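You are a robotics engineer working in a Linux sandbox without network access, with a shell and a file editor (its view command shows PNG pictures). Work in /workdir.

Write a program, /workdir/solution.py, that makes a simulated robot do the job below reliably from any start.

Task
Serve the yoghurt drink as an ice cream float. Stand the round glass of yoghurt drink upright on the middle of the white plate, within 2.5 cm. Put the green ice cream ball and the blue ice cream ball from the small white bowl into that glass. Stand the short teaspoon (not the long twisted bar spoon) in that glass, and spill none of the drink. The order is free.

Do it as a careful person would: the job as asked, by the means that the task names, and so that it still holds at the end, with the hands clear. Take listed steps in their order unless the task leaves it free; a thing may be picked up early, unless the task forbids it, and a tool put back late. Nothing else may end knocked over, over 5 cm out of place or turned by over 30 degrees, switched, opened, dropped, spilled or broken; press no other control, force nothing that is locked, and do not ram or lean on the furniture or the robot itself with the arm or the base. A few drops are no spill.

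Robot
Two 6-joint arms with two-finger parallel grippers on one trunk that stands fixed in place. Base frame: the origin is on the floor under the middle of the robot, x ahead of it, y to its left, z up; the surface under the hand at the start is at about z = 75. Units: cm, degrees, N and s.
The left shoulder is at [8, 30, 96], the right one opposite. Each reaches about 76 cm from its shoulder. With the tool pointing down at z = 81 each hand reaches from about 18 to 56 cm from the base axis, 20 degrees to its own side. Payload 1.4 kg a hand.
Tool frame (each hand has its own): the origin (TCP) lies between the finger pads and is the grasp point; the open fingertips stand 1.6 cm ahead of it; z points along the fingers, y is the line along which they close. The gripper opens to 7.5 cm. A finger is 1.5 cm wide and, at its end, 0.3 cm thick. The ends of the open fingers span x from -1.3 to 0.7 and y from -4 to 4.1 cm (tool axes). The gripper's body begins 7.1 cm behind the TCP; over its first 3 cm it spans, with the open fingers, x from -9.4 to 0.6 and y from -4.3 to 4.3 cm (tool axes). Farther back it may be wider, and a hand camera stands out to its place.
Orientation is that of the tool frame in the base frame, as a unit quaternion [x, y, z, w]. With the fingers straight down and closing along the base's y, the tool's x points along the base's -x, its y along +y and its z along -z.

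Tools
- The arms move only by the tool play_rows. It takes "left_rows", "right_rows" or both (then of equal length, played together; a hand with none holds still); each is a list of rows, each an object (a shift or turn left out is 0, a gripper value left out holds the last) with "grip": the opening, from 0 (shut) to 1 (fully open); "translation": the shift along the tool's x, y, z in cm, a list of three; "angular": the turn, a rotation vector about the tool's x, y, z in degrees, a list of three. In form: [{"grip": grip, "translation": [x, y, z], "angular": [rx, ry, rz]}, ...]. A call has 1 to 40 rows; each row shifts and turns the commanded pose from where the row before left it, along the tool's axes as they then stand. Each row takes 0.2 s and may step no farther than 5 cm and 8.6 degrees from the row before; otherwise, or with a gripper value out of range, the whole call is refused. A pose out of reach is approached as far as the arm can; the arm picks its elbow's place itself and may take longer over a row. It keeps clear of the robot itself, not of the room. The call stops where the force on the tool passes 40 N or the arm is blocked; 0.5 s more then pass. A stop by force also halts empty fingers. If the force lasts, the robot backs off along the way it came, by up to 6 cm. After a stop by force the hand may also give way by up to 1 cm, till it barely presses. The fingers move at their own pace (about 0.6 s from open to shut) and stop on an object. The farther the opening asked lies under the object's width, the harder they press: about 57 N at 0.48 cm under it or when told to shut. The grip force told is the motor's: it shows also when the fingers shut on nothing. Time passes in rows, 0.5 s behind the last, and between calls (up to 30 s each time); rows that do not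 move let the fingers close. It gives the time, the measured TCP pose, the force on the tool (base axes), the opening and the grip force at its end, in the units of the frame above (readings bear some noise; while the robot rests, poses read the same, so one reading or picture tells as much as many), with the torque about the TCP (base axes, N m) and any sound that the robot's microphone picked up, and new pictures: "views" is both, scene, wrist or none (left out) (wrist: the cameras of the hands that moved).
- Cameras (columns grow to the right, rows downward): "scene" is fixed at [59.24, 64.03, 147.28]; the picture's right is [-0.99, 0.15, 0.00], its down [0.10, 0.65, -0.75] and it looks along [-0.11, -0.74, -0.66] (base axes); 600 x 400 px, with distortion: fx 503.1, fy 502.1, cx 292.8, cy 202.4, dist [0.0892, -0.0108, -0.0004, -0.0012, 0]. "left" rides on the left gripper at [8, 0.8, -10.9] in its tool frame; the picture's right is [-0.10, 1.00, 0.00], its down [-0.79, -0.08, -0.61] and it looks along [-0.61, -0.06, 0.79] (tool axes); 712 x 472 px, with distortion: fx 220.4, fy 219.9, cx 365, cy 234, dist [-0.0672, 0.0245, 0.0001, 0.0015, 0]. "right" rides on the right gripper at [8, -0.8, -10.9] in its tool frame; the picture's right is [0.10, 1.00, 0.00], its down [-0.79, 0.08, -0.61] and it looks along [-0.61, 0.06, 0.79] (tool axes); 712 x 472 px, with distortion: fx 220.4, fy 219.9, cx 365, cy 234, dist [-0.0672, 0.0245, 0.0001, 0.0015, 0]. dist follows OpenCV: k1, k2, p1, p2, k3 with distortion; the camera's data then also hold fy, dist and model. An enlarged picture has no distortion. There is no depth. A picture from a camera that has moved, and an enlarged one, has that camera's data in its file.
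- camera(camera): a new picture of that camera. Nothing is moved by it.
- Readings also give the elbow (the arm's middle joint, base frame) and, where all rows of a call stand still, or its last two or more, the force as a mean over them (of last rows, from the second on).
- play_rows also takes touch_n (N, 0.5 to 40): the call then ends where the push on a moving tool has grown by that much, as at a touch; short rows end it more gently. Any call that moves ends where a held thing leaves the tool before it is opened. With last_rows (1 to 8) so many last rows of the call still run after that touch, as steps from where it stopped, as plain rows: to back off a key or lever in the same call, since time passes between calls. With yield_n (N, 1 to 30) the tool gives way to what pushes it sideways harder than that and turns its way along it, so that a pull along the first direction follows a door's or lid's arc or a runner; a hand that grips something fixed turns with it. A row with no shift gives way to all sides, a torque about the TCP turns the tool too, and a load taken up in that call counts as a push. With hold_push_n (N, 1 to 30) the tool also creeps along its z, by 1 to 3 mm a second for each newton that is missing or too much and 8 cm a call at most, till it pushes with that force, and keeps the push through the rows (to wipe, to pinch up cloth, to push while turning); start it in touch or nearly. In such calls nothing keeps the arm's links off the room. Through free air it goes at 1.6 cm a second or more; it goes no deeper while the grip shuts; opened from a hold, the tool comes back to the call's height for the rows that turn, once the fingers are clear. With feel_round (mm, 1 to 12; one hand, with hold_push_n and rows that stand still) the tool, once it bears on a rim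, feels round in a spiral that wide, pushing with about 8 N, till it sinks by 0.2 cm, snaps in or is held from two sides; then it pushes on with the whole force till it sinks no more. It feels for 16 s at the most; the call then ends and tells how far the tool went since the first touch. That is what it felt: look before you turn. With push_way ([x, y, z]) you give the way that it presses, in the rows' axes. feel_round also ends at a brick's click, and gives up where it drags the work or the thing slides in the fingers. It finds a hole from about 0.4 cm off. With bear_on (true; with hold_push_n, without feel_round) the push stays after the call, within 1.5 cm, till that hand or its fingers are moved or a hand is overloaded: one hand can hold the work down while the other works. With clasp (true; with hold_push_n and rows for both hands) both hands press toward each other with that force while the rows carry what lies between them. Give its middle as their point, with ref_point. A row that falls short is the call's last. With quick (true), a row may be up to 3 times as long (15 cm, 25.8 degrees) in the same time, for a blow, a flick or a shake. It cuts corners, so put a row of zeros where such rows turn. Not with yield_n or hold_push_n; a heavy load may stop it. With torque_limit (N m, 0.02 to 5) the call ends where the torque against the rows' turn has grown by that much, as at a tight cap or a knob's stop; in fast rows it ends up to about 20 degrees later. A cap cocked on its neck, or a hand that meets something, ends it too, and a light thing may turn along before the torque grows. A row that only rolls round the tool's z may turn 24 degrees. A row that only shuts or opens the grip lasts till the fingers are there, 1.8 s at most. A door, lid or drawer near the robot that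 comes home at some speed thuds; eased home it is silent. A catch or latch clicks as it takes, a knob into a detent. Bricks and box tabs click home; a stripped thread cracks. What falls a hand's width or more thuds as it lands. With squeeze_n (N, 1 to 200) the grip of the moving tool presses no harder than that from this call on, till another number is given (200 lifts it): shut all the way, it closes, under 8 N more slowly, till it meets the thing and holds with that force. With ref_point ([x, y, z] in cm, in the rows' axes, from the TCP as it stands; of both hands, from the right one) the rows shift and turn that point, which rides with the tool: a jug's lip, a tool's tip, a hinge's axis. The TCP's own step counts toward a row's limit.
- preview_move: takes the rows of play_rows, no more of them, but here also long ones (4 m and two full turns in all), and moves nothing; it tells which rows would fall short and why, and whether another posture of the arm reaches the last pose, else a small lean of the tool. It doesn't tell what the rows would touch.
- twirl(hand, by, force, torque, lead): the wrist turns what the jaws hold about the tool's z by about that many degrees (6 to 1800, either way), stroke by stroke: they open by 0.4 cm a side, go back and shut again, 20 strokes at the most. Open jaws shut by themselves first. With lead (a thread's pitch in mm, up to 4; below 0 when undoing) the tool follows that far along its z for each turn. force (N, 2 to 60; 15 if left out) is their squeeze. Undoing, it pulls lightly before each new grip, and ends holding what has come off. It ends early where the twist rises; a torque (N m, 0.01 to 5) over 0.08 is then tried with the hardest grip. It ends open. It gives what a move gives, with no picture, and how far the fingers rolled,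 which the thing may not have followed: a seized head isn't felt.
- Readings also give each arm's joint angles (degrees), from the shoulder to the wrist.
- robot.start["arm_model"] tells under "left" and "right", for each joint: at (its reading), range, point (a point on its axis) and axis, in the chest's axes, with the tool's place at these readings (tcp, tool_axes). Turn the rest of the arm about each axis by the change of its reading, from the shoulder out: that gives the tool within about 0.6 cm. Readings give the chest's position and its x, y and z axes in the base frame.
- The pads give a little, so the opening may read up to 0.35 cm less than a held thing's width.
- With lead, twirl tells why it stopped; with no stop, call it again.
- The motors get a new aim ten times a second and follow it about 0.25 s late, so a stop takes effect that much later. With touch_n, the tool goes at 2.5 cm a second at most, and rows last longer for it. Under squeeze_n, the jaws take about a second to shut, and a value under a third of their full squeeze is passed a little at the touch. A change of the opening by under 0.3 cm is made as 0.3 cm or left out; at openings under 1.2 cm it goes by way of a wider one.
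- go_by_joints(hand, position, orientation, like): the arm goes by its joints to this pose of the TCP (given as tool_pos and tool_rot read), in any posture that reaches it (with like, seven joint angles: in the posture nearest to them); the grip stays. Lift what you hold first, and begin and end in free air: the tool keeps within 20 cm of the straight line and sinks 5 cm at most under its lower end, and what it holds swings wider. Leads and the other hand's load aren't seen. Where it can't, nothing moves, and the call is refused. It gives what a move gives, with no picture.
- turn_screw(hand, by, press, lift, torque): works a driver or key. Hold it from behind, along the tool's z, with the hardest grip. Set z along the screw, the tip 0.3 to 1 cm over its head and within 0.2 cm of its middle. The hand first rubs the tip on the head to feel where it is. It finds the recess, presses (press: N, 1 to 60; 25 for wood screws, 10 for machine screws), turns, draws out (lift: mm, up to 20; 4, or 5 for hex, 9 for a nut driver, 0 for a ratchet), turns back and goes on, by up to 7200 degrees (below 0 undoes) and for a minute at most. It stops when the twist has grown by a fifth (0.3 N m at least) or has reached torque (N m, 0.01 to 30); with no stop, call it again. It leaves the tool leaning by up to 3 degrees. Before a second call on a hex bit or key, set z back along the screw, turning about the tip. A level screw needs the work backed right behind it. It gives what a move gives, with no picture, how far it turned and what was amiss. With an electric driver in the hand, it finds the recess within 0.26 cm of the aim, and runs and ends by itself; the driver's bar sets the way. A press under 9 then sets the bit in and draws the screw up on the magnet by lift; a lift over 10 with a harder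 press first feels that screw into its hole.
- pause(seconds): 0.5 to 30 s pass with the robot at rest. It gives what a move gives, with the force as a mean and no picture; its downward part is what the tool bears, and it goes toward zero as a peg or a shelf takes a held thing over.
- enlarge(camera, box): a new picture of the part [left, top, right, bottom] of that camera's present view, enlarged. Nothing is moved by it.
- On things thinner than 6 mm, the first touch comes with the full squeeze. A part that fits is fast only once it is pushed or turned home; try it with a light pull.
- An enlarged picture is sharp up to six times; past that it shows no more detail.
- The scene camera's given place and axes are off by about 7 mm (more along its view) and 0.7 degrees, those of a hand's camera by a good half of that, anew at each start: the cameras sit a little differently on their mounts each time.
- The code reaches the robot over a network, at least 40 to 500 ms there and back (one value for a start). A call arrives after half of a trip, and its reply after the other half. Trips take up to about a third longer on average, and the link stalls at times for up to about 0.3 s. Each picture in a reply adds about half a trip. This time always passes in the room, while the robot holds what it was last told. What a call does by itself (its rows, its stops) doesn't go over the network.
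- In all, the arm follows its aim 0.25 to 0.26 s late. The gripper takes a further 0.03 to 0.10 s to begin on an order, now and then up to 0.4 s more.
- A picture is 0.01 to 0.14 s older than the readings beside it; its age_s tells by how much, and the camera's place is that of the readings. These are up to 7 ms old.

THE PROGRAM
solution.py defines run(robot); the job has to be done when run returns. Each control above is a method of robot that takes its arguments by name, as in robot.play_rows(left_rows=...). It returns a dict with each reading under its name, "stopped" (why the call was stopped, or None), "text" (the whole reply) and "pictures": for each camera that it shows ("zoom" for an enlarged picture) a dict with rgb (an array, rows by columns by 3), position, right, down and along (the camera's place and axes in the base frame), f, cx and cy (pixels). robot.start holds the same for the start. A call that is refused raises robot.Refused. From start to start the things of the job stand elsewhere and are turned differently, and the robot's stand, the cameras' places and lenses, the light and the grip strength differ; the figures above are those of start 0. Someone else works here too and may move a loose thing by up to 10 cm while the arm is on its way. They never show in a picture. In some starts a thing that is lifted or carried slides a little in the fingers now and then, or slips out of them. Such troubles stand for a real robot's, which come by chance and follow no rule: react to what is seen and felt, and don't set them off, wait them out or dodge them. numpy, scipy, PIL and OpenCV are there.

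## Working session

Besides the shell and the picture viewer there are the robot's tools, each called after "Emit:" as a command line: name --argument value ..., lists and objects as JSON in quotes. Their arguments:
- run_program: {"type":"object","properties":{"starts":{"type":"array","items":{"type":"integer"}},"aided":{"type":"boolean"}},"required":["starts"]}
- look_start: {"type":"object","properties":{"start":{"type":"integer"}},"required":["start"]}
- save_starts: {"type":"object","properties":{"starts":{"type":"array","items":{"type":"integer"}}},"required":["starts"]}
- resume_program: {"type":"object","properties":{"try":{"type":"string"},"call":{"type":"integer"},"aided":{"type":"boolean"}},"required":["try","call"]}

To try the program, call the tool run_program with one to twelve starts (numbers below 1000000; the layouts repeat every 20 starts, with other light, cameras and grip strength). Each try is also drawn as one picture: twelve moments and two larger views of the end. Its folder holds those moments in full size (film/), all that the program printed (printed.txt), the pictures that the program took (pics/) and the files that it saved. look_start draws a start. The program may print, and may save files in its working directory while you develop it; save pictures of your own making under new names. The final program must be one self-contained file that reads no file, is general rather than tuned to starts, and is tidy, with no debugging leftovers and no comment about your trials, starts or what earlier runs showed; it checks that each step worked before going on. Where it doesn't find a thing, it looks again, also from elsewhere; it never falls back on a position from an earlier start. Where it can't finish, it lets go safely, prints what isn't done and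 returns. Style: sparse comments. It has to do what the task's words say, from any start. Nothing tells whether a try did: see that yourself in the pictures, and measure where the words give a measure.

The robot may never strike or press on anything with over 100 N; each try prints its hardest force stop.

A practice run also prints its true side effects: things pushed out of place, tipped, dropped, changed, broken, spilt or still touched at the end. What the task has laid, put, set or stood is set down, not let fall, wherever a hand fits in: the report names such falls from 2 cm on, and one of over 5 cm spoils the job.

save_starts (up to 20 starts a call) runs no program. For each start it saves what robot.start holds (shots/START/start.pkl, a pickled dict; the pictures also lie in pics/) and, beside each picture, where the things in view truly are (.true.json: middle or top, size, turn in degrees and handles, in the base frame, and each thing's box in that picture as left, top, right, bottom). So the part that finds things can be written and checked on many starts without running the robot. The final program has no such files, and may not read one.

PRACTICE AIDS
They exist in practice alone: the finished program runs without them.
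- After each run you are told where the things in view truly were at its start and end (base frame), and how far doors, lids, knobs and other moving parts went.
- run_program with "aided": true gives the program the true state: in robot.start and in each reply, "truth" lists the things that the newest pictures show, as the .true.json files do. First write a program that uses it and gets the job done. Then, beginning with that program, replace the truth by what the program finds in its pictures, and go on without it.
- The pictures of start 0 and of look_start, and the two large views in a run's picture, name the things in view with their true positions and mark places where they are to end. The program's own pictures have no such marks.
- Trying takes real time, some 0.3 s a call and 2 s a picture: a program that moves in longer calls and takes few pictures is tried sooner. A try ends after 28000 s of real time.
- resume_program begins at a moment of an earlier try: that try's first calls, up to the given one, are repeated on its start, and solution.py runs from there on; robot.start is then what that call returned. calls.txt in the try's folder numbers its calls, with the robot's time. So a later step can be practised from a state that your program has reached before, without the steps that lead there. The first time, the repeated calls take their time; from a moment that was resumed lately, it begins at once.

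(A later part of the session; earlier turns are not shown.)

View /tmp/a.png

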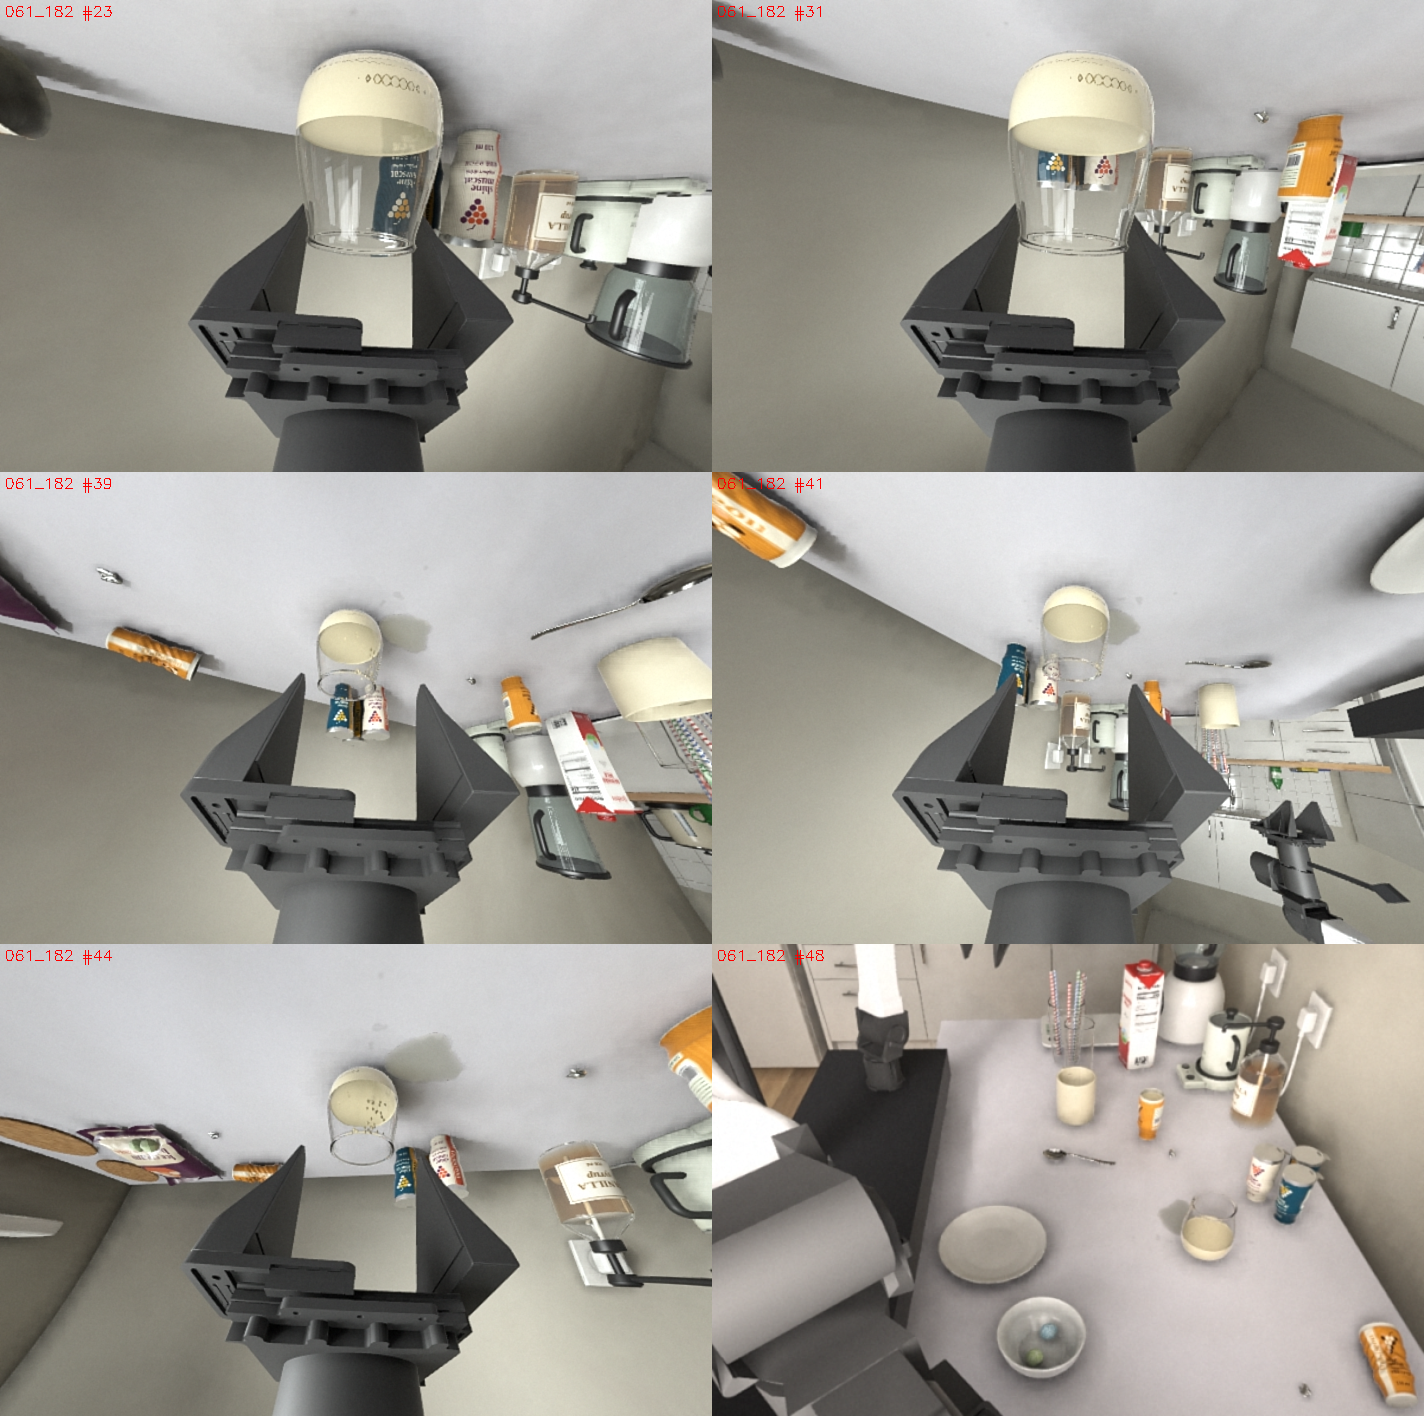

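```bash
cd /workdir; sed -n 1,460p src/job.py
```

```text
SHAPES = {'plate': plate_outline, 'bowl': bowl_outline, 'glass': glass_outline}
LIKELY = {'plate': 0.48, 'bowl': 0.42, 'glass': 0.5, 'spoon': 0.42}
SURE = {'plate': 0.64, 'bowl': 0.52, 'glass': 0.58, 'spoon': 0.55}
CLEAR = {'plate': 0.62, 'bowl': 0.6, 'glass': 0.88, 'spoon': 0.6, 'green': np.inf, 'blue': np.inf}
GLASS_GRIP_H, TOP_REACH, SIDE_REACH = 7.45, 62, 80
SPOON_GRIP, SPOON_OPENING, TIP_CORNER = 3.9, 3.2, np.array([-0.6, 0, 1.6])
SPOON_DROOP, WRIST, TRIES = 4, np.array([-4.5, 0, -17]), 7
GLASS_SQUEEZE, SPOON_SQUEEZE = 35, 25


def turn_by(degrees):
    return rotvec(np.radians(degrees) * UP)


def apart(a, b):
    return np.linalg.norm(flat(a - b))


class HeldGlass:
    """The glass's foot and axis in the tool frame, and the hand's unread tilt."""

    def __init__(self, arm, look, foot):
        self.arm, self.origin, self.axis = arm, foot, look.tool.T @ UP
        self.note(look, foot)

    @property
    def tilt(self):
        return (self.arm.R @ logrot(self.unread.T))[:2]

    def note(self, look, foot):
        self.foot = look.tool.T @ (foot + DRINK_H * UP - look.tcp) - DRINK_H * self.axis
        self.unread = look.tool.T @ self.arm.R

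    def follow(self, look):
        """Measures where the glass hangs; the level of the drink shows the true vertical."""
        foot, tilt, score = look.measure(glass_outline, look.tcp + look.tilted(self.tilt).tool @ self.foot, 0.8, self.tilt)
        log_fit(look, 'glass', foot, tilt, score)  #D
        if score > LIKELY['glass']:
            self.note(look.tilted(tilt), foot)
            log('held', self.foot, self.axis)  #D

    def upright(self, yaw):
        """For a heading of the hand: its orientation as read, and the way from it to the foot."""
        R = rotvec(np.cross(self.arm.R @ self.axis, UP)) @ self.arm.R
        R = turn_by(yaw - heading((R @ self.unread)[:, 2])) @ R
        return R @ self.unread, R @ self.foot


class SpoonGrasp(NamedTuple):
    """along counts from the spoon's middle toward its bowl; with sense 1 the bowl is on the camera's side."""
    arm: Arm
    along: float
    slant: float
    sense: int = 1
    bank: float = 0
    final: bool = False

    @property
    def opening(self):
        return SPOON_OPENING + 1.6 * (self.along > 3)

    def pose(self, centre, way):
        c, s = np.cos(np.radians(self.slant)), np.sin(np.radians(self.slant))
        x, z = c * self.sense * way + s * UP, s * self.sense * way - c * UP
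        R = rotvec(np.radians(self.bank) * way) @ np.c_[x, np.cross(z, x), z]
        return centre + self.along * way - R @ TIP_CORNER, R

    def sights(self):
        """The heights above the grasp from which the camera shows the whole spoon."""
        spoon = np.zeros(3), np.array([1.0, 0, 0])
        p, R = self.pose(*spoon)
        return [rise for rise in (3.5, 5, 6.5, 8) if self.arm.lens.sees((spoon_points(*spoon) - p - rise * UP) @ R, 45).all()]


class HeldSpoon:
    """The gripped point and the spoon's tip, in the tool frame."""

    def __init__(self, grasp):
        slant = np.radians(grasp.slant + SPOON_DROOP)
        self.grasp, self.arm, self.grip = grasp, grasp.arm, TIP_CORNER + [0.2, 0, -0.45]
        self.tip = self.grip + (SPOON_L / 2 - grasp.along) * np.array([grasp.sense * np.cos(slant), 0, np.sin(slant)])
        self.doubts = itertools.cycle((9, -18, 9))

    @property
    def axis(self):
        return unit(self.tip - self.grip)

    def ends(self):
        return np.array([self.tip - SPOON_L * self.axis, self.tip])

    def drooped(self, degrees):
        return self.grip + rotvec([0, -np.radians(degrees), 0]) @ (self.tip - self.grip)

    def fit(self, look, droop):
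        """The score and the tip of the spoon's bowl, sought from a guess at how far it has drooped."""
        tip = self.drooped(droop)
        for reach in (0.8, 0.4):
            way = look.tool @ unit(tip - self.grip)
            scoop, _, score = look.measure(scoop_outline(way, look.tool[:, 1]), look.tcp + look.tool @ tip - 2 * way, reach, height=reach, lean=0.01)
            scoop = look.tool.T @ (scoop - look.tcp)
            tip = scoop + 2 * unit(scoop - self.grip)
        return score - 0.02 * np.linalg.norm(tip - self.tip), tip

    def look(self):
        """Measures the spoon in a new picture, unless it is held edge on. Gives the picture with the spoon left out."""
        look = self.arm.look()
        if self.arm.width > 0.45:
            score, tip = max((self.fit(look, droop) for droop in (-9, 0, 9, 18)), key=lambda fit: fit[0])
            log('scoop', round(score, 2), tip, 'was', self.tip)  #D
            if score > 0.6:
                self.tip = tip
        tip, way = look.tcp + look.tool @ self.tip, look.tool @ self.axis
        rim = scoop_outline(1.15 * way, 1.25 * look.tool[:, 1])(None)[:, :3]
        return look.hiding(tip - 2.1 * way + rim).hiding(tip - np.outer([4, 4, 12, 12], way) + np.outer([.5, -.5, .6, -.6], look.tool[:, 1]))


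class Job:
    def __init__(self, robot):
        self.robot, self.room = robot, Room()
        self.arms = [Arm(robot, 'right'), Arm(robot, 'left')]
        self.scene_error = np.zeros(3)
        self.last_seen, self.bumps, self.picks, self.tried = {}, [], [], {name: [] for name in (*BALLS, 'spoon')}
        self.brought, self.done, self.changed = set(), set(), False
        self.sides = itertools.cycle([(37, 35), (27, -35), (7, 50), (45, -10)])

    def take(self, arm):
        for other in self.arms:
            if other is not arm:
                other.park()
        return arm

    def travel(self, arm, p, R, load=None, grip=None, step=3.0):
        q = arm.solve(p, R)
        if q is None:
            raise Trouble('a place is out of reach')
        body, options = hand_points(arm.width), {} if grip is None else {'grip': grip, 'squeeze_n': 200}
        self.take(arm).swing(q, body if load is None else np.vstack([body, load]), step, **options)

    @contextlib.contextmanager
    def minding(self, place):
        """Notes the place if the arm meets something about there."""
        try:
            yield
        except Halted:
            self.bumps.append(place)
            raise

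    def bring(self, arm):
        """Only from here on may the hand's load end up in its place."""
        self.brought.add(arm.held)
        self.changed = True

    def deliver(self, arm, action, put_back=None):
        """Tries action for as long as the hand has its load; failing that, puts the load back."""
        name = arm.held
        for attempt in [action] * 3 + [put_back or (lambda: self.put_back(arm))] * 2:
            try:
                return attempt()
            except Trouble as trouble:
                print(f'{TITLES[name]} is not there yet: {trouble}')
                log('trouble', trouble)  #D
                if not (arm.held and arm.holds(name)):
                    arm.held, self.last_seen[name] = None, flat(arm.p) + TABLE * UP
                    return None
        with contextlib.suppress(Trouble):
            arm.lower(arm.p, TABLE, step=0.8)
        arm.release(1.5)

    def put_back(self, arm):
        p, R = arm.took
        arm.rise(22 if arm.held == 'spoon' else 13)
        self.travel(arm, p + 9 * UP, R)
        arm.reach(p + 1.5 * UP, step=0.8, within=0.3)
        arm.lower(p, p[2] - 0.5)
        arm.relax()
        arm.release(1.2)

    # Finding things

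    def scene(self):
        return View(self.robot.camera(camera='scene')['pictures']['scene'])

    def overviews(self):
        """The counter from the fixed camera and from the hands, with the arms turned several ways."""
        for arm in self.arms:
            arm.park()
        yield self.scene()
        eye = View(self.robot.start['pictures']['scene']).p
        for arm in sorted(self.arms, key=lambda a: apart(a.base, eye)):
            for turn in (0, 35, 65):
                self.take(arm).fold(turn)
                yield self.scene()
                yield arm.look()

    def guesses(self, name):
        """Places that may hold a thing, each with whether it clearly does. The doubtful ones come last."""
        doubtful = []
        for view in self.overviews():
            by_hand = isinstance(view, Look)
            plan = Plan(view, cell=0.3 if by_hand and name in SHAPES else 0.2)
            within = np.minimum(*(plan.distance(arm.base) for arm in self.arms)) < (SIDE_REACH if name == 'glass' else TOP_REACH)
            if name == 'spoon':
                peaks = [(score, centre[:2]) for score, centre, _ in plan.spoons(within)][:2]
            else:
                peaks = plan.peaks(within * (1.5 * plan.ball(name, TABLE + BALL_R + 0.4) if name in BALLS else getattr(plan, name)()), 2, 6.0)
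            for value, xy in peaks:
                log('guess', name, by_hand, round(value, 2), xy, rel(name, xy))  #D
                value, place = (0.8 * value, np.r_[xy, TABLE]) if by_hand else (value, np.r_[xy, TABLE] - self.scene_error)
                if value > CLEAR[name]:
                    yield place, True
                elif value > 0.4:
                    doubtful.append((value, place))
        places = [place for _, place in sorted(doubtful, key=lambda guess: -guess[0])]
        yield from [(place, False) for i, place in enumerate(places) if all(apart(place, better) > 6 for better in places[:i])][:5]

    def vantage(self, target, distance, height, steepest, aside, arms):
        """An arm and a pose from which its camera shows target, if need be from beyond the platform's edge."""
        arms = [arm for arm in self.arms if arm.held] or arms or self.arms
        arms = sorted(arms, key=lambda a: np.linalg.norm(target - a.base) + (12 if a.parked else 0))
        for past, pitch, arm in itertools.product((min(PLATFORM[1, 0] + 6, target[0] + 1), -np.inf), range(steepest, 60, 10), arms):
            for turn in (aside, 0, 25, -25, 50, -50, 75, -75):
                R = tool_frame(heading(target - arm.base) + turn, pitch)
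                p = target - distance * R[:, 2]
                p[2] = max(p[2], TABLE + max(height, 22 if arm.held == 'spoon' else 18.5 if 'spoon' in self.brought else 0))
                sight = p + R @ arm.mount['p'] - target
                if (target[0] + sight[0] * (PLATFORM[1, 2] - target[2]) / sight[2] > past
                        and self.room.clearance(p + hand_points(OPEN) @ R.T, ('clutter',)) > 2.5 and arm.solve(p, R) is not None):
                    return arm, p, R
        return None

    def looks(self, places, name=None, distance=17, steepest=12, aside=0, arms=None):
        """Each of the places, then of the guesses at name, with an arm and its picture.

        The hand stays higher over a doubtful place, and over one where it has met something.
        """
        for place, clear in itertools.chain(((place, True) for place in places), self.guesses(name) if name else ()):
            extra = 12 * ((not clear) + sum(apart(place, bump) < 6 for bump in self.bumps))
            found = self.vantage(place, distance + extra, 14 + extra, steepest, aside, arms)
            if found:
                arm, p, R = found
                with self.minding(place):
                    self.travel(arm, p, R, grip=None if arm.held else OPEN)
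                yield place, arm, arm.look()

    def measure(self, look, name, reaches, near=None, **options):
        """Updates where a round thing is. Gives the look with its tilt mended, or None."""
        fits = []
        for reach in reaches:
            foot, tilt, score = look.measure(SHAPES[name], self.room.at[name] if near is None else near, reach, **options)
            log_fit(look, name, foot, tilt, score)  #D
            if score > LIKELY[name] and -2.5 < foot[2] - TABLE < 3.5:
                fits.append((score, foot, tilt))
                if score > SURE[name]:
                    break
        if not fits:
            return None
        _, self.room.at[name], tilt = max(fits, key=lambda fit: fit[0])
        return look.tilted(tilt)

    def find(self, name, steepest=12, aside=0):
        """Brings a hand's camera over a round thing and measures it."""
        known = [self.room.at[name]] if name in self.room.at else []
        for place, arm, look in self.looks(known, name, 15 if name == 'bowl' else 17, steepest, aside):
            look = self.measure(look, name, (2.0, 5.0), near=flat(place) + (TABLE + 0.5) * UP)
            if look:
                return arm, look
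        self.room.at.pop(name, None)
        raise Missing(f'{TITLES[name]} was not found')

    def where(self, name):
        if name not in self.room.at:
            self.find(name)
        return self.room.at[name]

    def survey(self):
        for arm in self.arms:
            arm.park()
        for plan, name in itertools.product((Plan(View(self.robot.start['pictures']['scene'])), Plan(self.scene())), SHAPES):
            value, xy = plan.peaks(getattr(plan, name)(), 1)[0]
            log('survey', name, round(value, 2), xy, rel(name, xy))  #D
            if value > CLEAR[name]:
                self.room.at[name] = np.r_[xy, TABLE]
        seen = self.room.at.get('plate')
        self.find('plate')
        if seen is not None and apart(seen, self.room.at['plate']) < 5:
            self.scene_error = flat(seen - self.room.at['plate'])
            for name in set(self.room.at) - {'plate'}:
                self.room.at[name] = self.room.at[name] - self.scene_error

    # The glass

    def glass_grasp(self, foot):
        """The arm and the steepest side grasp that reach the glass with some way to spare, since a stretched arm sways."""
        for pitch, spare in zip(range(45, 73, 3), (3, 3, 3, 3, 3, 3, 2, 1.5, 0.7, -0.5)):
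            for arm in sorted(self.arms, key=lambda a: np.linalg.norm(foot - a.base)):
                for turn in (0, 15, -15, 30, -30, 45, -45):
                    R = tool_frame(heading(foot - arm.base) + turn, pitch)
                    p, ahead = foot + (GLASS_GRIP_H + 0.65 / np.sin(np.radians(pitch))) * UP, unit(flat(R[:, 2]))
                    way = np.array([p - back * R[:, 2] + hand_points(OPEN) @ R.T for back in (0, 4, 8)])
                    if self.room.clearance(way, ('glass', 'plate')).min() > 1.5 and all(
                            arm.solve(p + d, R) is not None for d in (spare * ahead, (spare - 1) * ahead + 6 * UP, 2 * UP - 12 * R[:, 2])):
                        return arm, R, p - foot
        raise Trouble('the glass is out of reach')

    def grasp_glass(self):
        foot = self.where('glass')
        arm, R, grip = self.glass_grasp(foot)
        self.travel(arm, foot + grip - 12 * R[:, 2] + 2 * UP, R, grip=OPEN)
        for back, step, reach, leeway in ((6.5, 1.5, 2.0, 5.0), (3.0, 1.0, 1.0, 2.0), (0.0, 0.5, 0.7, 1.5), (0.0, 0.2, 0.5, 1.5)):
            if not self.measure(arm.look(), 'glass', (reach, 5.0)):
                arm.rise(15)
                self.find('glass')
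                raise Trouble('the glass was not where it had been seen')
            if apart(self.room.at['glass'], foot) > leeway:
                raise Trouble('the glass has moved')
            foot = self.room.at['glass']
            if np.linalg.norm(foot + grip - back * R[:, 2] - arm.p) > 0.4:
                arm.reach(foot + grip - back * R[:, 2], step, within=0.5)
        try:
            arm.seize('glass', GLASS_SQUEEZE)
            self.bring(arm)
            look = self.measure(arm.look(), 'glass', (0.5, 1.5))
            if not look:
                raise Trouble('the glass does not show in the hand')
        except Trouble:
            self.release_glass(arm)
            raise
        return HeldGlass(arm, look, self.room.at.pop('glass'))

    def release_glass(self, arm):
        arm.release(OPEN)
        arm.shift(2.5 * UP - 1.0 * unit(flat(arm.R[:, 2])), step=0.6)
        arm.shift(5 * UP - 3.0 * unit(flat(arm.R[:, 2])))

    def glass_route(self, glass, spot):
        """The heading and the height with which the held glass gets to spot most freely."""
        arm, choices = glass.arm, []
        now = heading(arm.R[:, 2])
        level, hang = glass.upright(now)
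        body = np.vstack([hand_points(arm.width) @ level.T, hang + glass_points()])
        for turn in heading(spot - arm.base) - now + np.array([0, -10, 10, -20, 20, -30, 30, -45, 45, -60, 60]):
            end = spot - turn_by(turn) @ hang
            if all(arm.solve(end + rise * UP, turn_by(turn) @ level) is not None for rise in (0, 3)):
                gap = self.room.clearance(end + body @ turn_by(turn).T, ('plate',))
                choices.append((min(gap, 3.5) - 0.02 * len(choices), turn, end))
        if not choices:
            raise Trouble('its place is out of reach')
        gap, turn, end = max(choices, key=lambda choice: choice[0])
        lowest = max(spot[2], glass.origin[2] + PLATE_FLOOR * (apart(arm.p, end) > 12)) - hang[2] + 2.6
        for height in lowest + np.arange(0, 10, 0.8):
            way = [flat(arm.p + s * (end - arm.p)) + height * UP + body @ turn_by(s * turn).T for s in np.linspace(0, 1, 25)]
            if self.room.clearance(np.array(way), ('plate',)).min() > min(1.5, gap):
                break
        return now + turn, height

    def step_glass(self, glass, by, yaw, step):
        """Moves the laden hand by what the readings call for, since its sag changes on the way."""
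        arm = glass.arm
        arm.shift(by, glass.upright(yaw)[0] @ arm.R.T @ arm.aim_R, step=step, turn=2.0)

    def carry_glass(self, glass, to_plate):
        arm = glass.arm
        for _ in range(16):
            look = arm.look()
            glass.follow(look)
            spot = self.room.at['plate'] + PLATE_FLOOR * UP if to_plate else glass.origin
            foot = arm.p + arm.R @ glass.unread.T @ glass.foot
            if to_plate and apart(foot, spot) < 3.5:
                look = look.hiding(arm.p + arm.R @ glass.foot + glass_points() @ rotvec(np.cross(UP, arm.R @ glass.axis)).T)
                if not self.measure(look, 'plate', (1.5, 5.0), tilt=glass.tilt, lean=2.0):
                    self.place_from_scene('plate')
                    continue
                spot = self.room.at['plate'] + PLATE_FLOOR * UP
            yaw, height = self.glass_route(glass, spot)
            goal = spot - glass.upright(yaw)[1]
            if apart(goal, arm.p) < 1.3 and abs(yaw - heading(arm.R[:, 2])) < 12:
                return self.set_glass_down(glass, spot)
            now, here = heading(arm.R[:, 2]), arm.p - 0.5 * unit(flat(arm.R[:, 2]))
            for _ in range(7):
                if arm.p[2] < height - 0.5:
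                    self.step_glass(glass, (flat(here) + height * UP - arm.p).clip(-1, [1, 1, 2.5]), now, 0.5)
            share = 1 / np.ceil(apart(goal, arm.p) / 10)
            self.step_glass(glass, share * flat(goal - arm.p) + (height - arm.p[2]) * UP, now + share * (yaw - now), 1.2)
        raise Trouble('it did not come to its place')

    def place_from_scene(self, name):
        plan = Plan(self.scene())
        value, xy = plan.peaks(getattr(plan, name)(), 1)[0]
        spot = np.r_[xy, self.room.at[name][2]] - self.scene_error
        if value < CLEAR[name] or apart(spot, self.room.at[name]) < 2:
            raise Trouble(f'{TITLES[name]} does not show')
        self.room.at[name] = spot

    def set_glass_down(self, glass, spot):
        """Aims short by the arm's sideways sag, which springs back as the glass is set down."""
        arm, yaw = glass.arm, heading(glass.arm.R[:, 2])
        goal = spot - glass.upright(yaw)[1] + 0.8 * flat(arm.p - arm.aim).clip(-1, 1)
        self.step_glass(glass, flat(goal - arm.p), yaw, 0.5)
        touched = arm.lower(goal, goal[2] - 1.5)
        log('set down', touched, arm.p - goal)  #D
        if not touched or arm.p[2] > goal[2] + 1.5:
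            raise Trouble('it did not come to stand')
        self.room.at['glass'] = spot
        self.release_glass(arm)

    def place_glass(self):
        self.where('plate')
        glass = self.grasp_glass()
        self.deliver(glass.arm, lambda: self.carry_glass(glass, True), lambda: self.carry_glass(glass, False))
        if 'glass' not in self.room.at:
            self.room.at['glass'] = self.last_seen.get('glass', glass.origin)
            glass.arm.release(OPEN)

    def face_glass(self, arm, look, reach, leeway):
        """Measures the glass from a hand that brings something."""
        foot = self.room.at['glass']
        look = self.measure(look, 'glass', (reach, 5.0))
        if not look:
            arm.rise(24 if arm.held == 'spoon' else 15)
            self.find('glass')
        if not look or apart(self.room.at['glass'], foot) > leeway:
            raise Trouble('the glass has moved')
        return look

    # The balls

    def spot_ball(self, look, colour, near, reach, height=0.1, least=0.4):
        """Measures a ball near a place, if it shows; height tells how well its level is known."""
        plan = Plan.around(look, near, reach + 5, 0.1 if reach < 8 else 0.15)
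        score = plan.ball(colour, near[2]) * (plan.distance(near) < reach)
        if 'glass' in self.room.at:
            score *= plan.distance(look.on_plane(look.project(self.room.at['glass'] + DRINK_H * UP), near[2])) > DRINK_R
        value, xy = plan.peaks(score, 1)[0]
        centre, _, score = look.measure(ball_outline(colour), np.r_[xy, near[2]], 0.2 + height, height=height, lean=0.01)
        log_fit(look, colour, centre, (0, 0), score, value)  #D
        if value > 0.15 and score > least:
            self.room.at[colour] = centre
            return True
        return False

    def spot_balls_in_bowl(self, look, least=0.4):
        for colour in BALLS:
            if colour not in self.done:
                self.spot_ball(look, colour, self.room.at['bowl'] + (BOWL_FLOOR + BALL_R) * UP, 4.0, least=least)

    def find_ball(self, colour):
        """Tells whether it lies in the bowl."""
        def elsewhere(places, name=None):
            for place, _, look in self.looks(places, name):
                if self.spot_ball(look, colour, flat(place) + (TABLE + BALL_R + 0.8) * UP, 16, height=0.8):
                    self.last_seen[colour] = flat(self.room.at[colour]) + TABLE * UP
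                    return apart(self.room.at[colour], self.room.at.get('bowl', 0)) > BOWL_R
            return False
        for name in BALLS:
            self.room.at.pop(name, None)
        if colour in self.last_seen and elsewhere([self.last_seen.pop(colour)]):
            return False
        self.room.at.pop(colour, None)
```

```bash
cd /workdir; cat src/base.py src/room.py src/arm.py
```

```text
"""Serves the yoghurt drink as an ice cream float: the glass onto the plate, then both balls and the teaspoon into it.

Things are found in the pictures by their shape and colour, and measured anew by the hand's camera as it closes in.
Lengths are in cm, in the base frame.
"""
import contextlib
import copy
import functools
import itertools
from typing import NamedTuple

import numpy as np
import cv2
from scipy.ndimage import distance_transform_edt, map_coordinates
from scipy.spatial.transform import Rotation as Rot

UP = np.array([0.0, 0.0, 1.0])


def unit(v):
    v = np.asarray(v, float)
    return v / np.linalg.norm(v, axis=-1, keepdims=True)


def rotvec(v):
    return Rot.from_rotvec(v).as_matrix()


def logrot(R):
    return Rot.from_matrix(R).as_rotvec()


def tool_frame(yaw, pitch, roll=0.0):
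    """Fingers down, pitched outward by pitch toward the heading yaw, then rolled about them."""
    down = np.diag([-1.0, 1.0, -1.0])
    return Rot.from_euler('ZY', [yaw, -pitch], degrees=True).as_matrix() @ down @ rotvec([0, 0, np.radians(roll)])


class View:
    def __init__(self, pic):
        self.rgb = np.asarray(pic['rgb'])
        self.p = np.array(pic['position'], float)
        u, _, vt = np.linalg.svd(np.array([pic['right'], pic['down'], pic['along']], float).T)
        self.R = u @ vt
        self.K = np.array([[pic['f'], 0, pic['cx']], [0, pic.get('fy', pic['f']), pic['cy']], [0, 0, 1]], float)
        self.dist = np.array(pic.get('dist', np.zeros(5)), float)
        self.open = np.ones(self.rgb.shape[:2], bool)

    def project(self, pts):
        c = (np.asarray(pts, float) - self.p) @ self.R
        z = np.maximum(c[..., 2], 1e-3)
        x, y = c[..., 0] / z, c[..., 1] / z
        k1, k2, p1, p2, k3 = self.dist
        r2 = x * x + y * y
        g = 1 + r2 * (k1 + r2 * (k2 + r2 * k3))
        xd = x * g + 2 * p1 * x * y + p2 * (r2 + 2 * x * x)
        yd = y * g + p1 * (r2 + 2 * y * y) + 2 * p2 * x * y
        return np.stack([self.K[0, 0] * xd + self.K[0, 2], self.K[1, 1] * yd + self.K[1, 2]], -1)

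    def sees(self, pts, margin=0):
        c = (np.asarray(pts, float) - self.p) @ self.R
        px, (h, w) = self.project(pts), self.rgb.shape[:2]
        ahead = c[..., 2] > 0.35 * np.linalg.norm(c, axis=-1)
        inside = np.all((px >= margin) & (px <= np.array([w, h]) - 1 - margin), axis=-1)
        return ahead & inside & self.open[px[..., 1].clip(0, h - 1).astype(int), px[..., 0].clip(0, w - 1).astype(int)]

    def rays(self, px):
        px = np.asarray(px, float)
        n = cv2.undistortPointsIter(px.reshape(-1, 1, 2), self.K, self.dist, None, None, (cv2.TERM_CRITERIA_COUNT, 20, 0))
        d = np.c_[n.reshape(-1, 2), np.ones(len(n))] @ self.R.T
        return unit(d).reshape(px.shape[:-1] + (3,))

    def on_plane(self, px, z):
        d = self.rays(px)
        return self.p + d * ((z - self.p[2]) / d[..., 2])[..., None]


class Kinematics:
    def __init__(self, model, chest_pos, chest_axes):
        C, c = np.array(chest_axes, float).T, np.array(chest_pos, float)
        self.live = [i for i, a in enumerate(model['axis']) if np.linalg.norm(a) > 0.5]
        self.at = np.array(model['at'])[self.live]
        self.range = np.array(model['range'])[self.live]
        self.point = np.array(model['point'])[self.live] @ C.T + c
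        self.axis = unit(np.array(model['axis'])[self.live] @ C.T)
        self.tcp = C @ np.array(model['tcp']) + c
        u, _, vt = np.linalg.svd(C @ np.array(model['tool_axes']).T)
        self.R0 = u @ vt

    def forward(self, q):
        R, t = np.eye(3), np.zeros(3)
        points, axes = [], []
        turns = rotvec(self.axis * np.radians(q - self.at)[:, None])
        for p, a, Q in zip(self.point, self.axis, turns):
            points.append(R @ p + t)
            axes.append(R @ a)
            t = t + R @ (p - Q @ p)
            R = R @ Q
        return R @ self.tcp + t, R @ self.R0, np.array(points), np.array(axes)

    def inverse(self, p, R, q0, margin=2.0):
        lo, hi = self.range[:, 0] + margin, self.range[:, 1] - margin
        q = np.clip(q0, lo, hi)
        for _ in range(40):
            pp, RR, pts, ax = self.forward(q)
            e = np.r_[p - pp, 20 * logrot(R @ RR.T)]
            if np.linalg.norm(e) < 0.02:
                break
            J = np.r_[np.cross(ax, pp - pts).T, 20 * ax.T]
            dq = np.degrees(np.linalg.solve(J.T @ J + 1.0 * np.eye(len(q)), J.T @ e))
            q = np.clip(q + dq * min(1, 25 / np.abs(dq).max()), lo, hi)
        return q, float(np.linalg.norm(e))


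CLUTTER_H = 11.0
PROFILES = {
    'plate': np.array([[0, PLATE_FLOOR], [4.3, PLATE_FLOOR], [PLATE_R - 0.2, PLATE_H], [PLATE_R, PLATE_H]]),
    'bowl': np.array([[0, BOWL_FLOOR], [3.2, BOWL_FLOOR], [3.7, 1.3], [4.5, 2.3], [5.1, 3.5], [BOWL_R - 0.35, BOWL_H], [BOWL_R, BOWL_H]]),
    'glass': np.array([[0, DRINK_H], [2.9, DRINK_H], [2.95, 9.2], [3.3, 9.2], [4.1, 4.0]]),
    'ball': np.array([[0, BALL_R], [0.6, 1.05], [1.05, 0.6], [BALL_R, 0]])}


def box_points(x, y, z):
    return np.stack(np.meshgrid(x, y, z), -1).reshape(-1, 3)


def hand_points(width):
    """Points on the fingers, the gripper's body, the camera and the wrist, in the tool frame."""
    depth = np.array([0, 0.4, 0.8, 1.3, 1.8, 2.3, 2.9, 3.5, 4.2, 5, 6, 7.7])
    thick = np.interp(depth, [0, 2.7, 7.7], [0.25, 0.7, 2.6])
    fingers = [np.c_[0.65 - part * (1.25 + 0.85 * depth), side * (width / 2 + thick), 1.6 - depth] for part in (0, 0.5, 1) for side in (1, -1)]
    return np.vstack(fingers + [box_points(np.linspace(-9.4, 0.6, 5), np.linspace(-4.4, 4.4, 5), [-7.1, -10]),
                                box_points([-8, -1], [-3.5, 3.5], [-14, -19, -24, -28]),
                                box_points([7, 8.7, 10.4], [-2.2, 0, 2.2], [-10.2, -13.4]), box_points([1, 4], [-1.5, 1.5], [-13, -16])])


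def glass_points():
    return np.vstack([circle(z, r, 16)[:, :3] for z, r in ((0, 2.9), (0.8, 3.7), (3, 4.15), (6, 3.8), (9.3, 3.4))])


def spoon_points(centre, way):
    side = np.cross(UP, way)
    return np.vstack([centre + np.linspace(-7, 7, 12)[:, None] * way, centre + 4.8 * way + 1.45 * side, centre + 4.8 * way - 1.45 * side])


def distance_table(profile):
    r, z = np.meshgrid(np.arange(0, 25, 0.05), np.arange(-5, 25, 0.05), indexing='ij')
    inside = z < np.interp(r, *profile.T, right=-9)
    return 0.05 * (distance_transform_edt(~inside) - distance_transform_edt(inside))


class Room:
    """Where things were last seen, and how far points are from them."""

    def __init__(self):
        self.at = {}
        self.tables = {kind: distance_table(profile) for kind, profile in PROFILES.items()}
        self.clutter = None

    def ground(self, p):
        """The height of the plate or the counter under a point."""
        plate = self.at.get('plate', np.zeros(3))
        return max(TABLE, plate[2] + np.interp(np.linalg.norm(flat(p - plate)), *PROFILES['plate'].T, right=-9))

    def level(self, centre, way):
        """The height at which the middle of a spoon comes to lie."""
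        tops = [self.ground(p) for p in spoon_points(centre, way)[:12]]
        return (max(tops[:6]) + max(tops[6:])) / 2

    def gap(self, pts, name):
        d, table = pts - self.at[name], self.tables[name if name in PROFILES else 'ball']
        i, j = np.hypot(d[..., 0], d[..., 1]) / 0.05, (d[..., 2] + 5) / 0.05
        return table[i.clip(0, table.shape[0] - 1).astype(int), j.clip(0, table.shape[1] - 1).astype(int)].min(-1)

    def clearance(self, pts, skip=()):
        """The least distance of each set of points from the robot's platform and the things."""
        gaps = [np.linalg.norm(pts - pts.clip(*PLATFORM), axis=-1).min(-1) - 0.5]
        gaps += [self.gap(pts, name) for name in self.at if name not in skip]
        if self.clutter is not None and 'clutter' not in skip:
            corner, cell, distance = self.clutter
            i, j = np.moveaxis(((pts[..., :2] - corner) / cell).clip(0, np.array(distance.shape) - 1).astype(int), -1, 0)
            gaps.append(np.maximum(distance[i, j], pts[..., 2] - TABLE - CLUTTER_H).min(-1))
        return np.min(gaps, axis=0)

    def map_clutter(self, looks, centre, way):
        """Takes whatever shows round the spoon, and is neither bare counter nor known, for a tall thing."""
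        shown = free = False
        for look in looks:
            plan = Plan.around(look, centre, 26, 0.25)
            img, seen = plan.layer(TABLE)
            bare = plan.plain(img) > 0.84
            for name, radius, height in (('plate', PLATE_R, PLATE_H), ('bowl', BOWL_R, BOWL_H), ('glass', 4, 9.2)):
                for z in np.linspace(0, height, 4) if name in self.at else ():
                    scale = (look.p[2] - TABLE) / max(look.p[2] - TABLE - z, 3)
                    bare |= plan.distance(look.p + scale * (self.at[name] - look.p)) < radius * scale + 2.5
            for spot in spoon_points(centre, way):
                bare |= plan.distance(spot) < 2.0
            busy = cv2.morphologyEx((seen & ~bare).astype(np.uint8), cv2.MORPH_CLOSE, np.ones((5, 5), np.uint8)) > 0
            shown, free = shown | seen, free | (seen & ~busy)
        busy = (shown & ~free & (plan.x[:, None] > PLATFORM[1, 0] + 3)).astype(np.uint8)
        busy = cv2.morphologyEx(busy, cv2.MORPH_OPEN, cv2.getStructuringElement(cv2.MORPH_ELLIPSE, (17, 17)), borderValue=0)
        self.clutter = (np.array([plan.x[0], plan.y[0]]), plan.cell, distance_transform_edt(busy == 0) * plan.cell) if busy.any() else None

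    def shift_clutter(self, by):
        if self.clutter is not None:
            self.clutter[0][:] += by[:2]


FOLDED = np.array([0, 5, 88, 80, 90, 0.0])
OPEN, BALL_OPENING, BALL_CAGE = 7.5, 3.6, 2.9
WIDTHS = {'glass': (5.5, 7.35), 'green': (1.2, 2.9), 'blue': (1.2, 2.9), 'spoon': (0.09, 3.05)}
TITLES = {'glass': 'the glass', 'green': 'the green ball', 'blue': 'the blue ball', 'spoon': 'the teaspoon', 'plate': 'the plate', 'bowl': 'the bowl'}


class Trouble(Exception):
    """An attempt did not work out; the step may be tried again."""


class Halted(Trouble):
    """A move ended short of its aim."""


class Missing(Trouble):
    """A thing shows nowhere."""


def heading(v):
    return np.degrees(np.arctan2(v[1], v[0]))


def flat(v):
    return np.array([v[0], v[1], 0.0])


def eased(count):
    s = np.arange(1, count + 1) / count
    return 0.5 * s + 0.25 * (1 - np.cos(np.pi * s))


class Arm:
    """aim is the commanded pose; p and R are the pose as read, which trails it. lens is the camera in the tool frame."""

    def __init__(self, robot, side):
        start = robot.start
        self.robot, self.side = robot, side
        self.kin = Kinematics(start['arm_model'][side], start['chest position'], start['chest axes'])
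        self.base, self.held, self.took = self.kin.point[0], None, None
        self.parked = self.adrift = False
        self.read(start)
        self.aim, self.aim_R = self.p, self.R
        self.lens = View(start['pictures'][side])
        self.lens.p, self.lens.R = self.R.T @ (self.lens.p - self.p), self.R.T @ self.lens.R
        self.mount = {'p': self.lens.p, 'R': self.lens.R, 'error': np.zeros(4), 'score': 0.0}
        self.calibrate(start['pictures'][side])

    def read(self, reply):
        self.p = np.array(reply[self.side + '_tool_pos'], float)
        self.R = Rot.from_quat(reply[self.side + '_tool_rot']).as_matrix()
        self.q = np.array(reply[self.side + '_joint angles'], float)[self.kin.live]
        self.width, self.force = reply[self.side + '_gripper_width'], reply[self.side + '_finger_force']
        self.push = reply[self.side + '_wrist_force'][2]

    def calibrate(self, pic):
        error, score = Look(pic, dict(self.mount, error=np.zeros(4)), self.width).mount_error()
        if score > max(self.mount['score'], 0.4):
            self.mount.update(error=error, score=score)

    def look(self):
        pic = self.robot.camera(camera=self.side)['pictures'][self.side]
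        if self.width > OPEN - 0.1 and self.mount['score'] < 0.85:
            self.calibrate(pic)
        return Look(pic, self.mount, self.width)

    def close_up(self, look, pts):
        """The part of the last look that shows pts, enlarged."""
        px, size = look.project(pts), np.array(look.rgb.shape[1::-1])
        half = np.minimum((np.ptp(px, axis=0) / size).max().clip(0.17) * size / 2, size / 2 - 1)
        middle = ((px.min(0) + px.max(0)) / 2).clip(half, size - 1 - half)
        reply = self.robot.enlarge(camera=self.side, box=np.r_[middle - half, middle + half].astype(int).tolist())
        return Look(reply['pictures']['zoom'], self.mount, self.width).tilted(logrot(look.tool @ self.R.T)[:2])

    def send(self, poses, grip=None, **options):
        rows, p, R = [], self.aim, self.aim_R
        for p1, R1 in poses:
            rows.append({'translation': (R.T @ (p1 - p)).tolist(), 'angular': np.degrees(logrot(R.T @ R1)).tolist()})
            p, R = p1, R1
        if grip is not None:
            rows[0]['grip'] = min(grip / OPEN, 1.0)
        try:
            reply = self.robot.play_rows(**{self.side + '_rows': rows}, **options)
        except self.robot.Refused as refusal:
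            raise Trouble(f'the {self.side} arm was refused a move: {refusal}')
        self.read(reply)
        log_move(self, reply, p, R, len(rows))  #D
        self.aim, self.aim_R, self.parked = p, R, False
        if reply['stopped']:
            self.settle(reply['stopped'])
        if 'out of reach' in reply['text'] and self.held != 'glass':
            if np.linalg.norm(p - self.p) > 2.5 or np.linalg.norm(logrot(R.T @ self.R)) > 0.15:
                self.settle('it fell short')
            self.aim, self.aim_R = self.p, self.R

    def settle(self, why):
        """After a stop the robot aims at about the pose that it has."""
        self.read(self.robot.pause(seconds=1.0))
        self.aim, self.aim_R, self.adrift = self.p, self.R, True
        raise Halted(f'the {self.side} arm halted: {why}')

    def play(self, poses, grip=None, **options):
        for i in range(0, len(poses), 40):
            self.send(poses[i:i + 40], grip, **options)
            if self.held and not self.holds(self.held):
                self.held = None
                raise Trouble(f'the {self.side} hand lost its load')
            lag = self.p - self.aim
            if self.held != 'glass' and max(lag[2], np.hypot(*lag[:2])) > 2.4 + 1.5 * self.adrift:
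                self.relax()
                raise Halted(f'the {self.side} hand met something')

    def line(self, by, R, step, turn):
        w = np.zeros(3) if R is None else logrot(self.aim_R.T @ R)
        count = max(1, int(np.ceil(max(np.linalg.norm(by) / step, np.degrees(np.linalg.norm(w)) / turn))))
        return [(self.aim + np.asarray(by) * s, self.aim_R @ rotvec(w * s)) for s in eased(count)]

    def shift(self, by, R=None, step=1.5, turn=4.0, grip=None):
        self.play(self.line(by, R, step, turn), grip)

    def relax(self):
        """Takes the command back to where the hand is, so that it no longer presses."""
        self.send(self.line(self.p - self.aim, self.R, 1.0, 3.0))

    def grip(self, width, wait=0, **options):
        self.play([(self.aim, self.aim_R)] * (1 + wait), grip=width, **options)

    def holds(self, name):
        """A ball is held so lightly that the fingers may not feel it; then the camera tells."""
        return WIDTHS[name][0] < self.width < WIDTHS[name][1] and (self.force > 0.35 or name in BALLS and self.look().in_hand(name))

    def seize(self, name, squeeze):
        """A halt while the fingers close tells nothing; their readings afterwards do."""
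        before, self.held = self.width, None
        with contextlib.suppress(Halted):
            self.grip(0, wait=5, squeeze_n=squeeze)
        if not self.holds(name):
            self.grip(before, wait=2)
            raise Trouble(f'{TITLES[name]} was missed')
        self.held, self.took = name, (self.p, self.R)

    def pinch(self, name):
        """Closes on a ball in short steps, since the fingers dent it at the end of a longer one."""
        for gap, widest in ((0.15, 2.28), (0.1, 2.28), (0.1, 2.4)):
            with contextlib.suppress(Halted):
                self.grip(2 * BALL_R + gap, squeeze_n=200)
                self.grip(2 * BALL_R - 0.07, wait=2, squeeze_n=1)
            if self.force > 0.55 and WIDTHS[name][0] < self.width < widest:
                self.held, self.took = name, (self.p, self.R)
                return
            self.grip(BALL_CAGE, squeeze_n=200)
        raise Trouble(f'{TITLES[name]} was missed')

    def release(self, by):
        self.held = None
        self.grip(self.width + by, wait=3)

    def rise(self, height=13.0):
        """Goes straight up or, where the joints do not allow that, up by the shoulder."""
        by = (TABLE + height - self.p[2]) * UP
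        if by[2] < 1:
            return
        q = self.joints()
        if self.kin.inverse(self.aim + by, self.aim_R, q, margin=1.0)[1] < 0.5:
            return self.shift(by, step=1.0)
        raised = [q - np.array([0, angle, 0, 0, 0, 0]) for angle in range(2, 40, 2)]
        self.play(self.path(q, min(raised, key=lambda r: abs(self.kin.forward(r)[0][2] - TABLE - height)), 0, 1.2))

    def withdraw(self):
        """Goes up. After a stop it also folds, since it then rests close to the commanded pose and so tells it."""
        self.rise()
        if self.adrift:
            self.fold()
            self.aim, self.aim_R, self.adrift = self.p, self.R, False

    def reach(self, p, step, within):
        """Goes straight till the reading is at p, without winding the command far past it."""
        self.shift(p - self.p, step=step)
        for _ in range(3):
            if np.linalg.norm(p - self.p) < within or np.linalg.norm(self.aim + p - 2 * self.p) > 1.7:
                break
            self.shift(p - self.p, step=min(step, 0.25))

    def lower(self, xy, lowest, step=0.4, gently=False):
        """Goes down over xy till the hand bears on something (True) or is at lowest."""
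        light, firm = (-0.3, 0.9) if self.held == 'glass' or gently else (0.6, 1.4)
        stalls, moving = 0, False
        for _ in range(int((self.p[2] - lowest) / step) + 14):
            if self.p[2] < lowest:
                break
            before = self.p[2]
            self.shift(np.r_[np.clip(0.6 * (xy[:2] - self.p[:2]), -0.4, 0.4) * (stalls == 0), -step], step=0.3)
            followed, lag = before - self.p[2] > 0.4 * step, self.p[2] - self.aim[2]
            moving, stalls = moving or followed, 0 if followed else stalls + 1
            if lag > firm or self.push > 9 or (lag > light and stalls >= (4 if not moving else 1 if gently else 2)):
                return True
        return False

    def solve(self, p, R):
        """Joint angles for a pose, or None."""
        turn = heading(p - 20 * R[:, 2] - self.base) * self.kin.axis[0, 2]
        seeds = [np.array([turn, 30, 90, 20, 90, roll]) for roll in (-80, 0, 80)]
        seed = max(seeds, key=lambda q: np.trace(self.kin.forward(q)[1].T @ R))
        q, miss = self.kin.inverse(p, R, seed, margin=4.0)
        return q if miss < 0.1 else None

    def joints(self):
        return self.kin.inverse(self.aim, self.aim_R, self.q, margin=0.0)[0]

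    def path(self, q0, q1, arch, step):
        def poses(shares):
            return [self.kin.forward(q0 + (q1 - q0) * s - np.array([0, arch, 0, 0, 0, 0]) * np.sin(np.pi * s) ** 0.7)[:2] for s in shares]
        fine = poses(np.linspace(0, 1, 25).clip(0, 0.9999))
        size = max(max(np.linalg.norm(a[0] - b[0]) / step, np.degrees(np.linalg.norm(logrot(a[1].T @ b[1]))) / 5.2) for a, b in zip(fine, fine[1:]))
        return poses(eased(int(24 * size) + 1).clip(0, 1 - 1e-9))

    def swing(self, q, body, step=3.0, **options):
        """Goes by the joints, arching the way till body (tool-frame points) stays above the things on the counter."""
        if self.parked:
            self.fold(q[0])
        for arch in (0, 5, 10, 15, 20):
            poses = self.path(self.joints(), q, arch, step)
            heights = [(p + body @ R.T)[:, 2].min() for p, R in poses]
            if min(heights) >= min(TABLE + 12, heights[0] - 0.3, heights[-1] - 0.3):
                break
        self.play(poses, **options)

    def fold(self, turn=None):
        q = self.joints()
        folded = np.r_[q[0], FOLDED[1:]]
        if np.abs(q - folded).max() > 12:
            self.parked = False
            self.swing(folded, hand_points(self.width))
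        if turn is not None and abs(turn - q[0]) > 2:
            self.play(self.path(self.joints(), np.r_[turn, FOLDED[1:]], 0, 3.0))
        self.parked = False

    def park(self):
        if not self.parked:
            self.fold(-50)
            self.parked = True
```

```bash
cd /workdir; cat /tmp/g2.py; cat src/dev.py; cat tools/lg.sh; ls runs | tail -50
```

```text
import sys,glob,pickle,numpy as np,re
np.set_printoptions(precision=2,suppress=True)
for d in sorted(glob.glob('runs/0[3-9]*')):
    try: F=pickle.load(open(d+'/fits.pkl','rb'))
    except Exception: continue
    H=[f for f in F if f['name']=='glass' and 5.5<f['width']<7.4 and f['truth']['glass']]
    if not H: continue
    txt=open(d+'/moves.txt').read()
    print(d[5:],'slip' if 'left the tool' in txt.split('afloat')[0] else '    ',' '.join('%d/%.0f'%(f['truth']['glass']['tilt'],np.degrees(np.arccos(-f['tool'][2,2]))) for f in H[1:12]))


import time, pickle
np.set_printoptions(precision=2, suppress=True, linewidth=200)
TRUTH, SPY, FITS = {}, [], []
NAMES = {'plate': 'side plate', 'bowl': 'small bowl', 'glass': 'round glass', 'spoon': 'teaspoon', 'green': 'green ice cream ball', 'blue': 'blue ice cream ball'}
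MOVES = open('moves.txt', 'w')


class Spy:
    def __init__(self, robot):
        self.robot, self.start, self.Refused, self.n, self.t, self.spent = robot, robot.start, robot.Refused, 0, 0, {}
        self.t0 = time.time()
        self.note(robot.start)
        SPY.append(self)

    def note(self, r):
        for t in r.get('truth', []):
            TRUTH[t['name']] = t
        self.t = r.get('time', self.t)
        return r

    def __getattr__(self, name):
        def call(**kw):
            t0 = time.time()
            r = self.note(getattr(self.robot, name)(**kw))
            self.n += 1
            a = self.spent.setdefault(name, [0, 0]); a[0] += 1; a[1] += time.time() - t0
            return r
        return call

    def done(self):
        log('spent', {k: (v[0], round(v[1])) for k, v in self.spent.items()}, round(time.time() - self.t0))


def log(*a):
    line = f'[{SPY[0].n} {SPY[0].t:.0f}s] ' + ' '.join(str(x) for x in a)
    MOVES.write(line + '\n'); MOVES.flush()
    if a[0] in ('spent',):
        print(line)


def rel(name, p):
    t = TRUTH.get(NAMES[name])
    if not t:
        return ''
    c = np.array(t['centre'], float)
    if name not in ('green', 'blue'):
        c[2] = t['foot_top_z'][0]
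    return 'd=' + str(np.array(p) - c[:len(p)])


def log_truth(name):
    t = TRUTH.get(NAMES[name])
    if t:
        log('   TRUE', name, t['centre'], 'yaw', t['yaw'], 'tilt', t['tilt'], t['foot_top_z'])


def log_move(arm, r, p, R, n):
    extra = [l[:160] for l in r['text'].split('\n') if not l.startswith(('time', 'left_', 'right_', 'chest')) and 'allow a turn' not in l]
    MOVES.write(f"    . {SPY[0].n} {arm.side[0]} n={n} p={arm.p} lag={arm.p - p} {np.degrees(logrot(arm.R @ R.T)).round(1)} F={r[arm.side + '_wrist_force']} w={arm.width} {r[arm.side + '_finger_force']} {r['stopped'] or ''} {extra or ''}\n")


def keep(look, **kw):
    FITS.append(dict(n=SPY[0].n, tcp=look.tcp, tool=look.tool, p=look.p, R=look.R, width=look.width, open=np.packbits(look.open), shape=look.open.shape, truth={k: TRUTH.get(v) for k, v in NAMES.items()}, **kw))
    pickle.dump(FITS, open('fits.pkl', 'wb'))


def log_fit(look, name, foot, tilt, score, value=None):
    log('fit', name, foot, 'tilt', np.degrees(tilt).round(1), 'score', round(score, 2), '' if value is None else round(value, 2), rel(name, foot), 'tcp', look.tcp)
    keep(look, name=name, foot=foot, tilt=tilt, score=score, px=look.debug[0][0][look.debug[0][3]])


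def log_spoon(look, c, h, score):
    t = TRUTH.get('teaspoon')
    log('fit spoon', c, round(h), 'score', round(score, 2), rel('spoon', c), round((h - t['yaw'] + 180) % 360 - 180) if t else '', 'tcp', look.tcp)
    keep(look, name='spoon', foot=c, tilt=(0, 0), heading=h, score=score, px=look.project(spoon_points(c + 0.7 * UP, rotvec(np.radians(h) * UP)[:, 0])))


def log_clutter(room):
    pickle.dump(room.clutter, open(f'clutter{SPY[0].n}.pkl', 'wb'))
#!/bin/bash
# lg.sh run from to [all]
f=runs/$1/moves.txt
awk -v a=$2 -v b=$3 -v all=$4 '{n=-1; if ($1==".") n=$2; else {n=$1; gsub(/\[/,"",n)}; n=n+0; if (n>=a && n<=b && (all=="all" || $1!=".")) print}' $f | sed -e 's/; the commanded pose is now the measured one.*//' -e 's/  */ /g' | cut -c1-${W:-190}
051_start150
052_start148
052_start149
052_start150
052_start151
052_start152
052_start153
052_start154
052_start155
052_start156
052_start157
053_start151
054_start151
055_start151
057_start155
058_start155
059_start148
059_start151
059_start152
059_start155
059_start158
059_start159
059_start160
059_start161
059_start162
059_start163
059_start164
059_start165
060_start130
060_start152
060_start159
060_start166
060_start167
060_start168
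060_start169
060_start170
060_start171
060_start172
060_start173
060_start174
061_start175
061_start176
061_start177
061_start178
061_start179
061_start180
061_start181
061_start182
061_start183
061_start189
```

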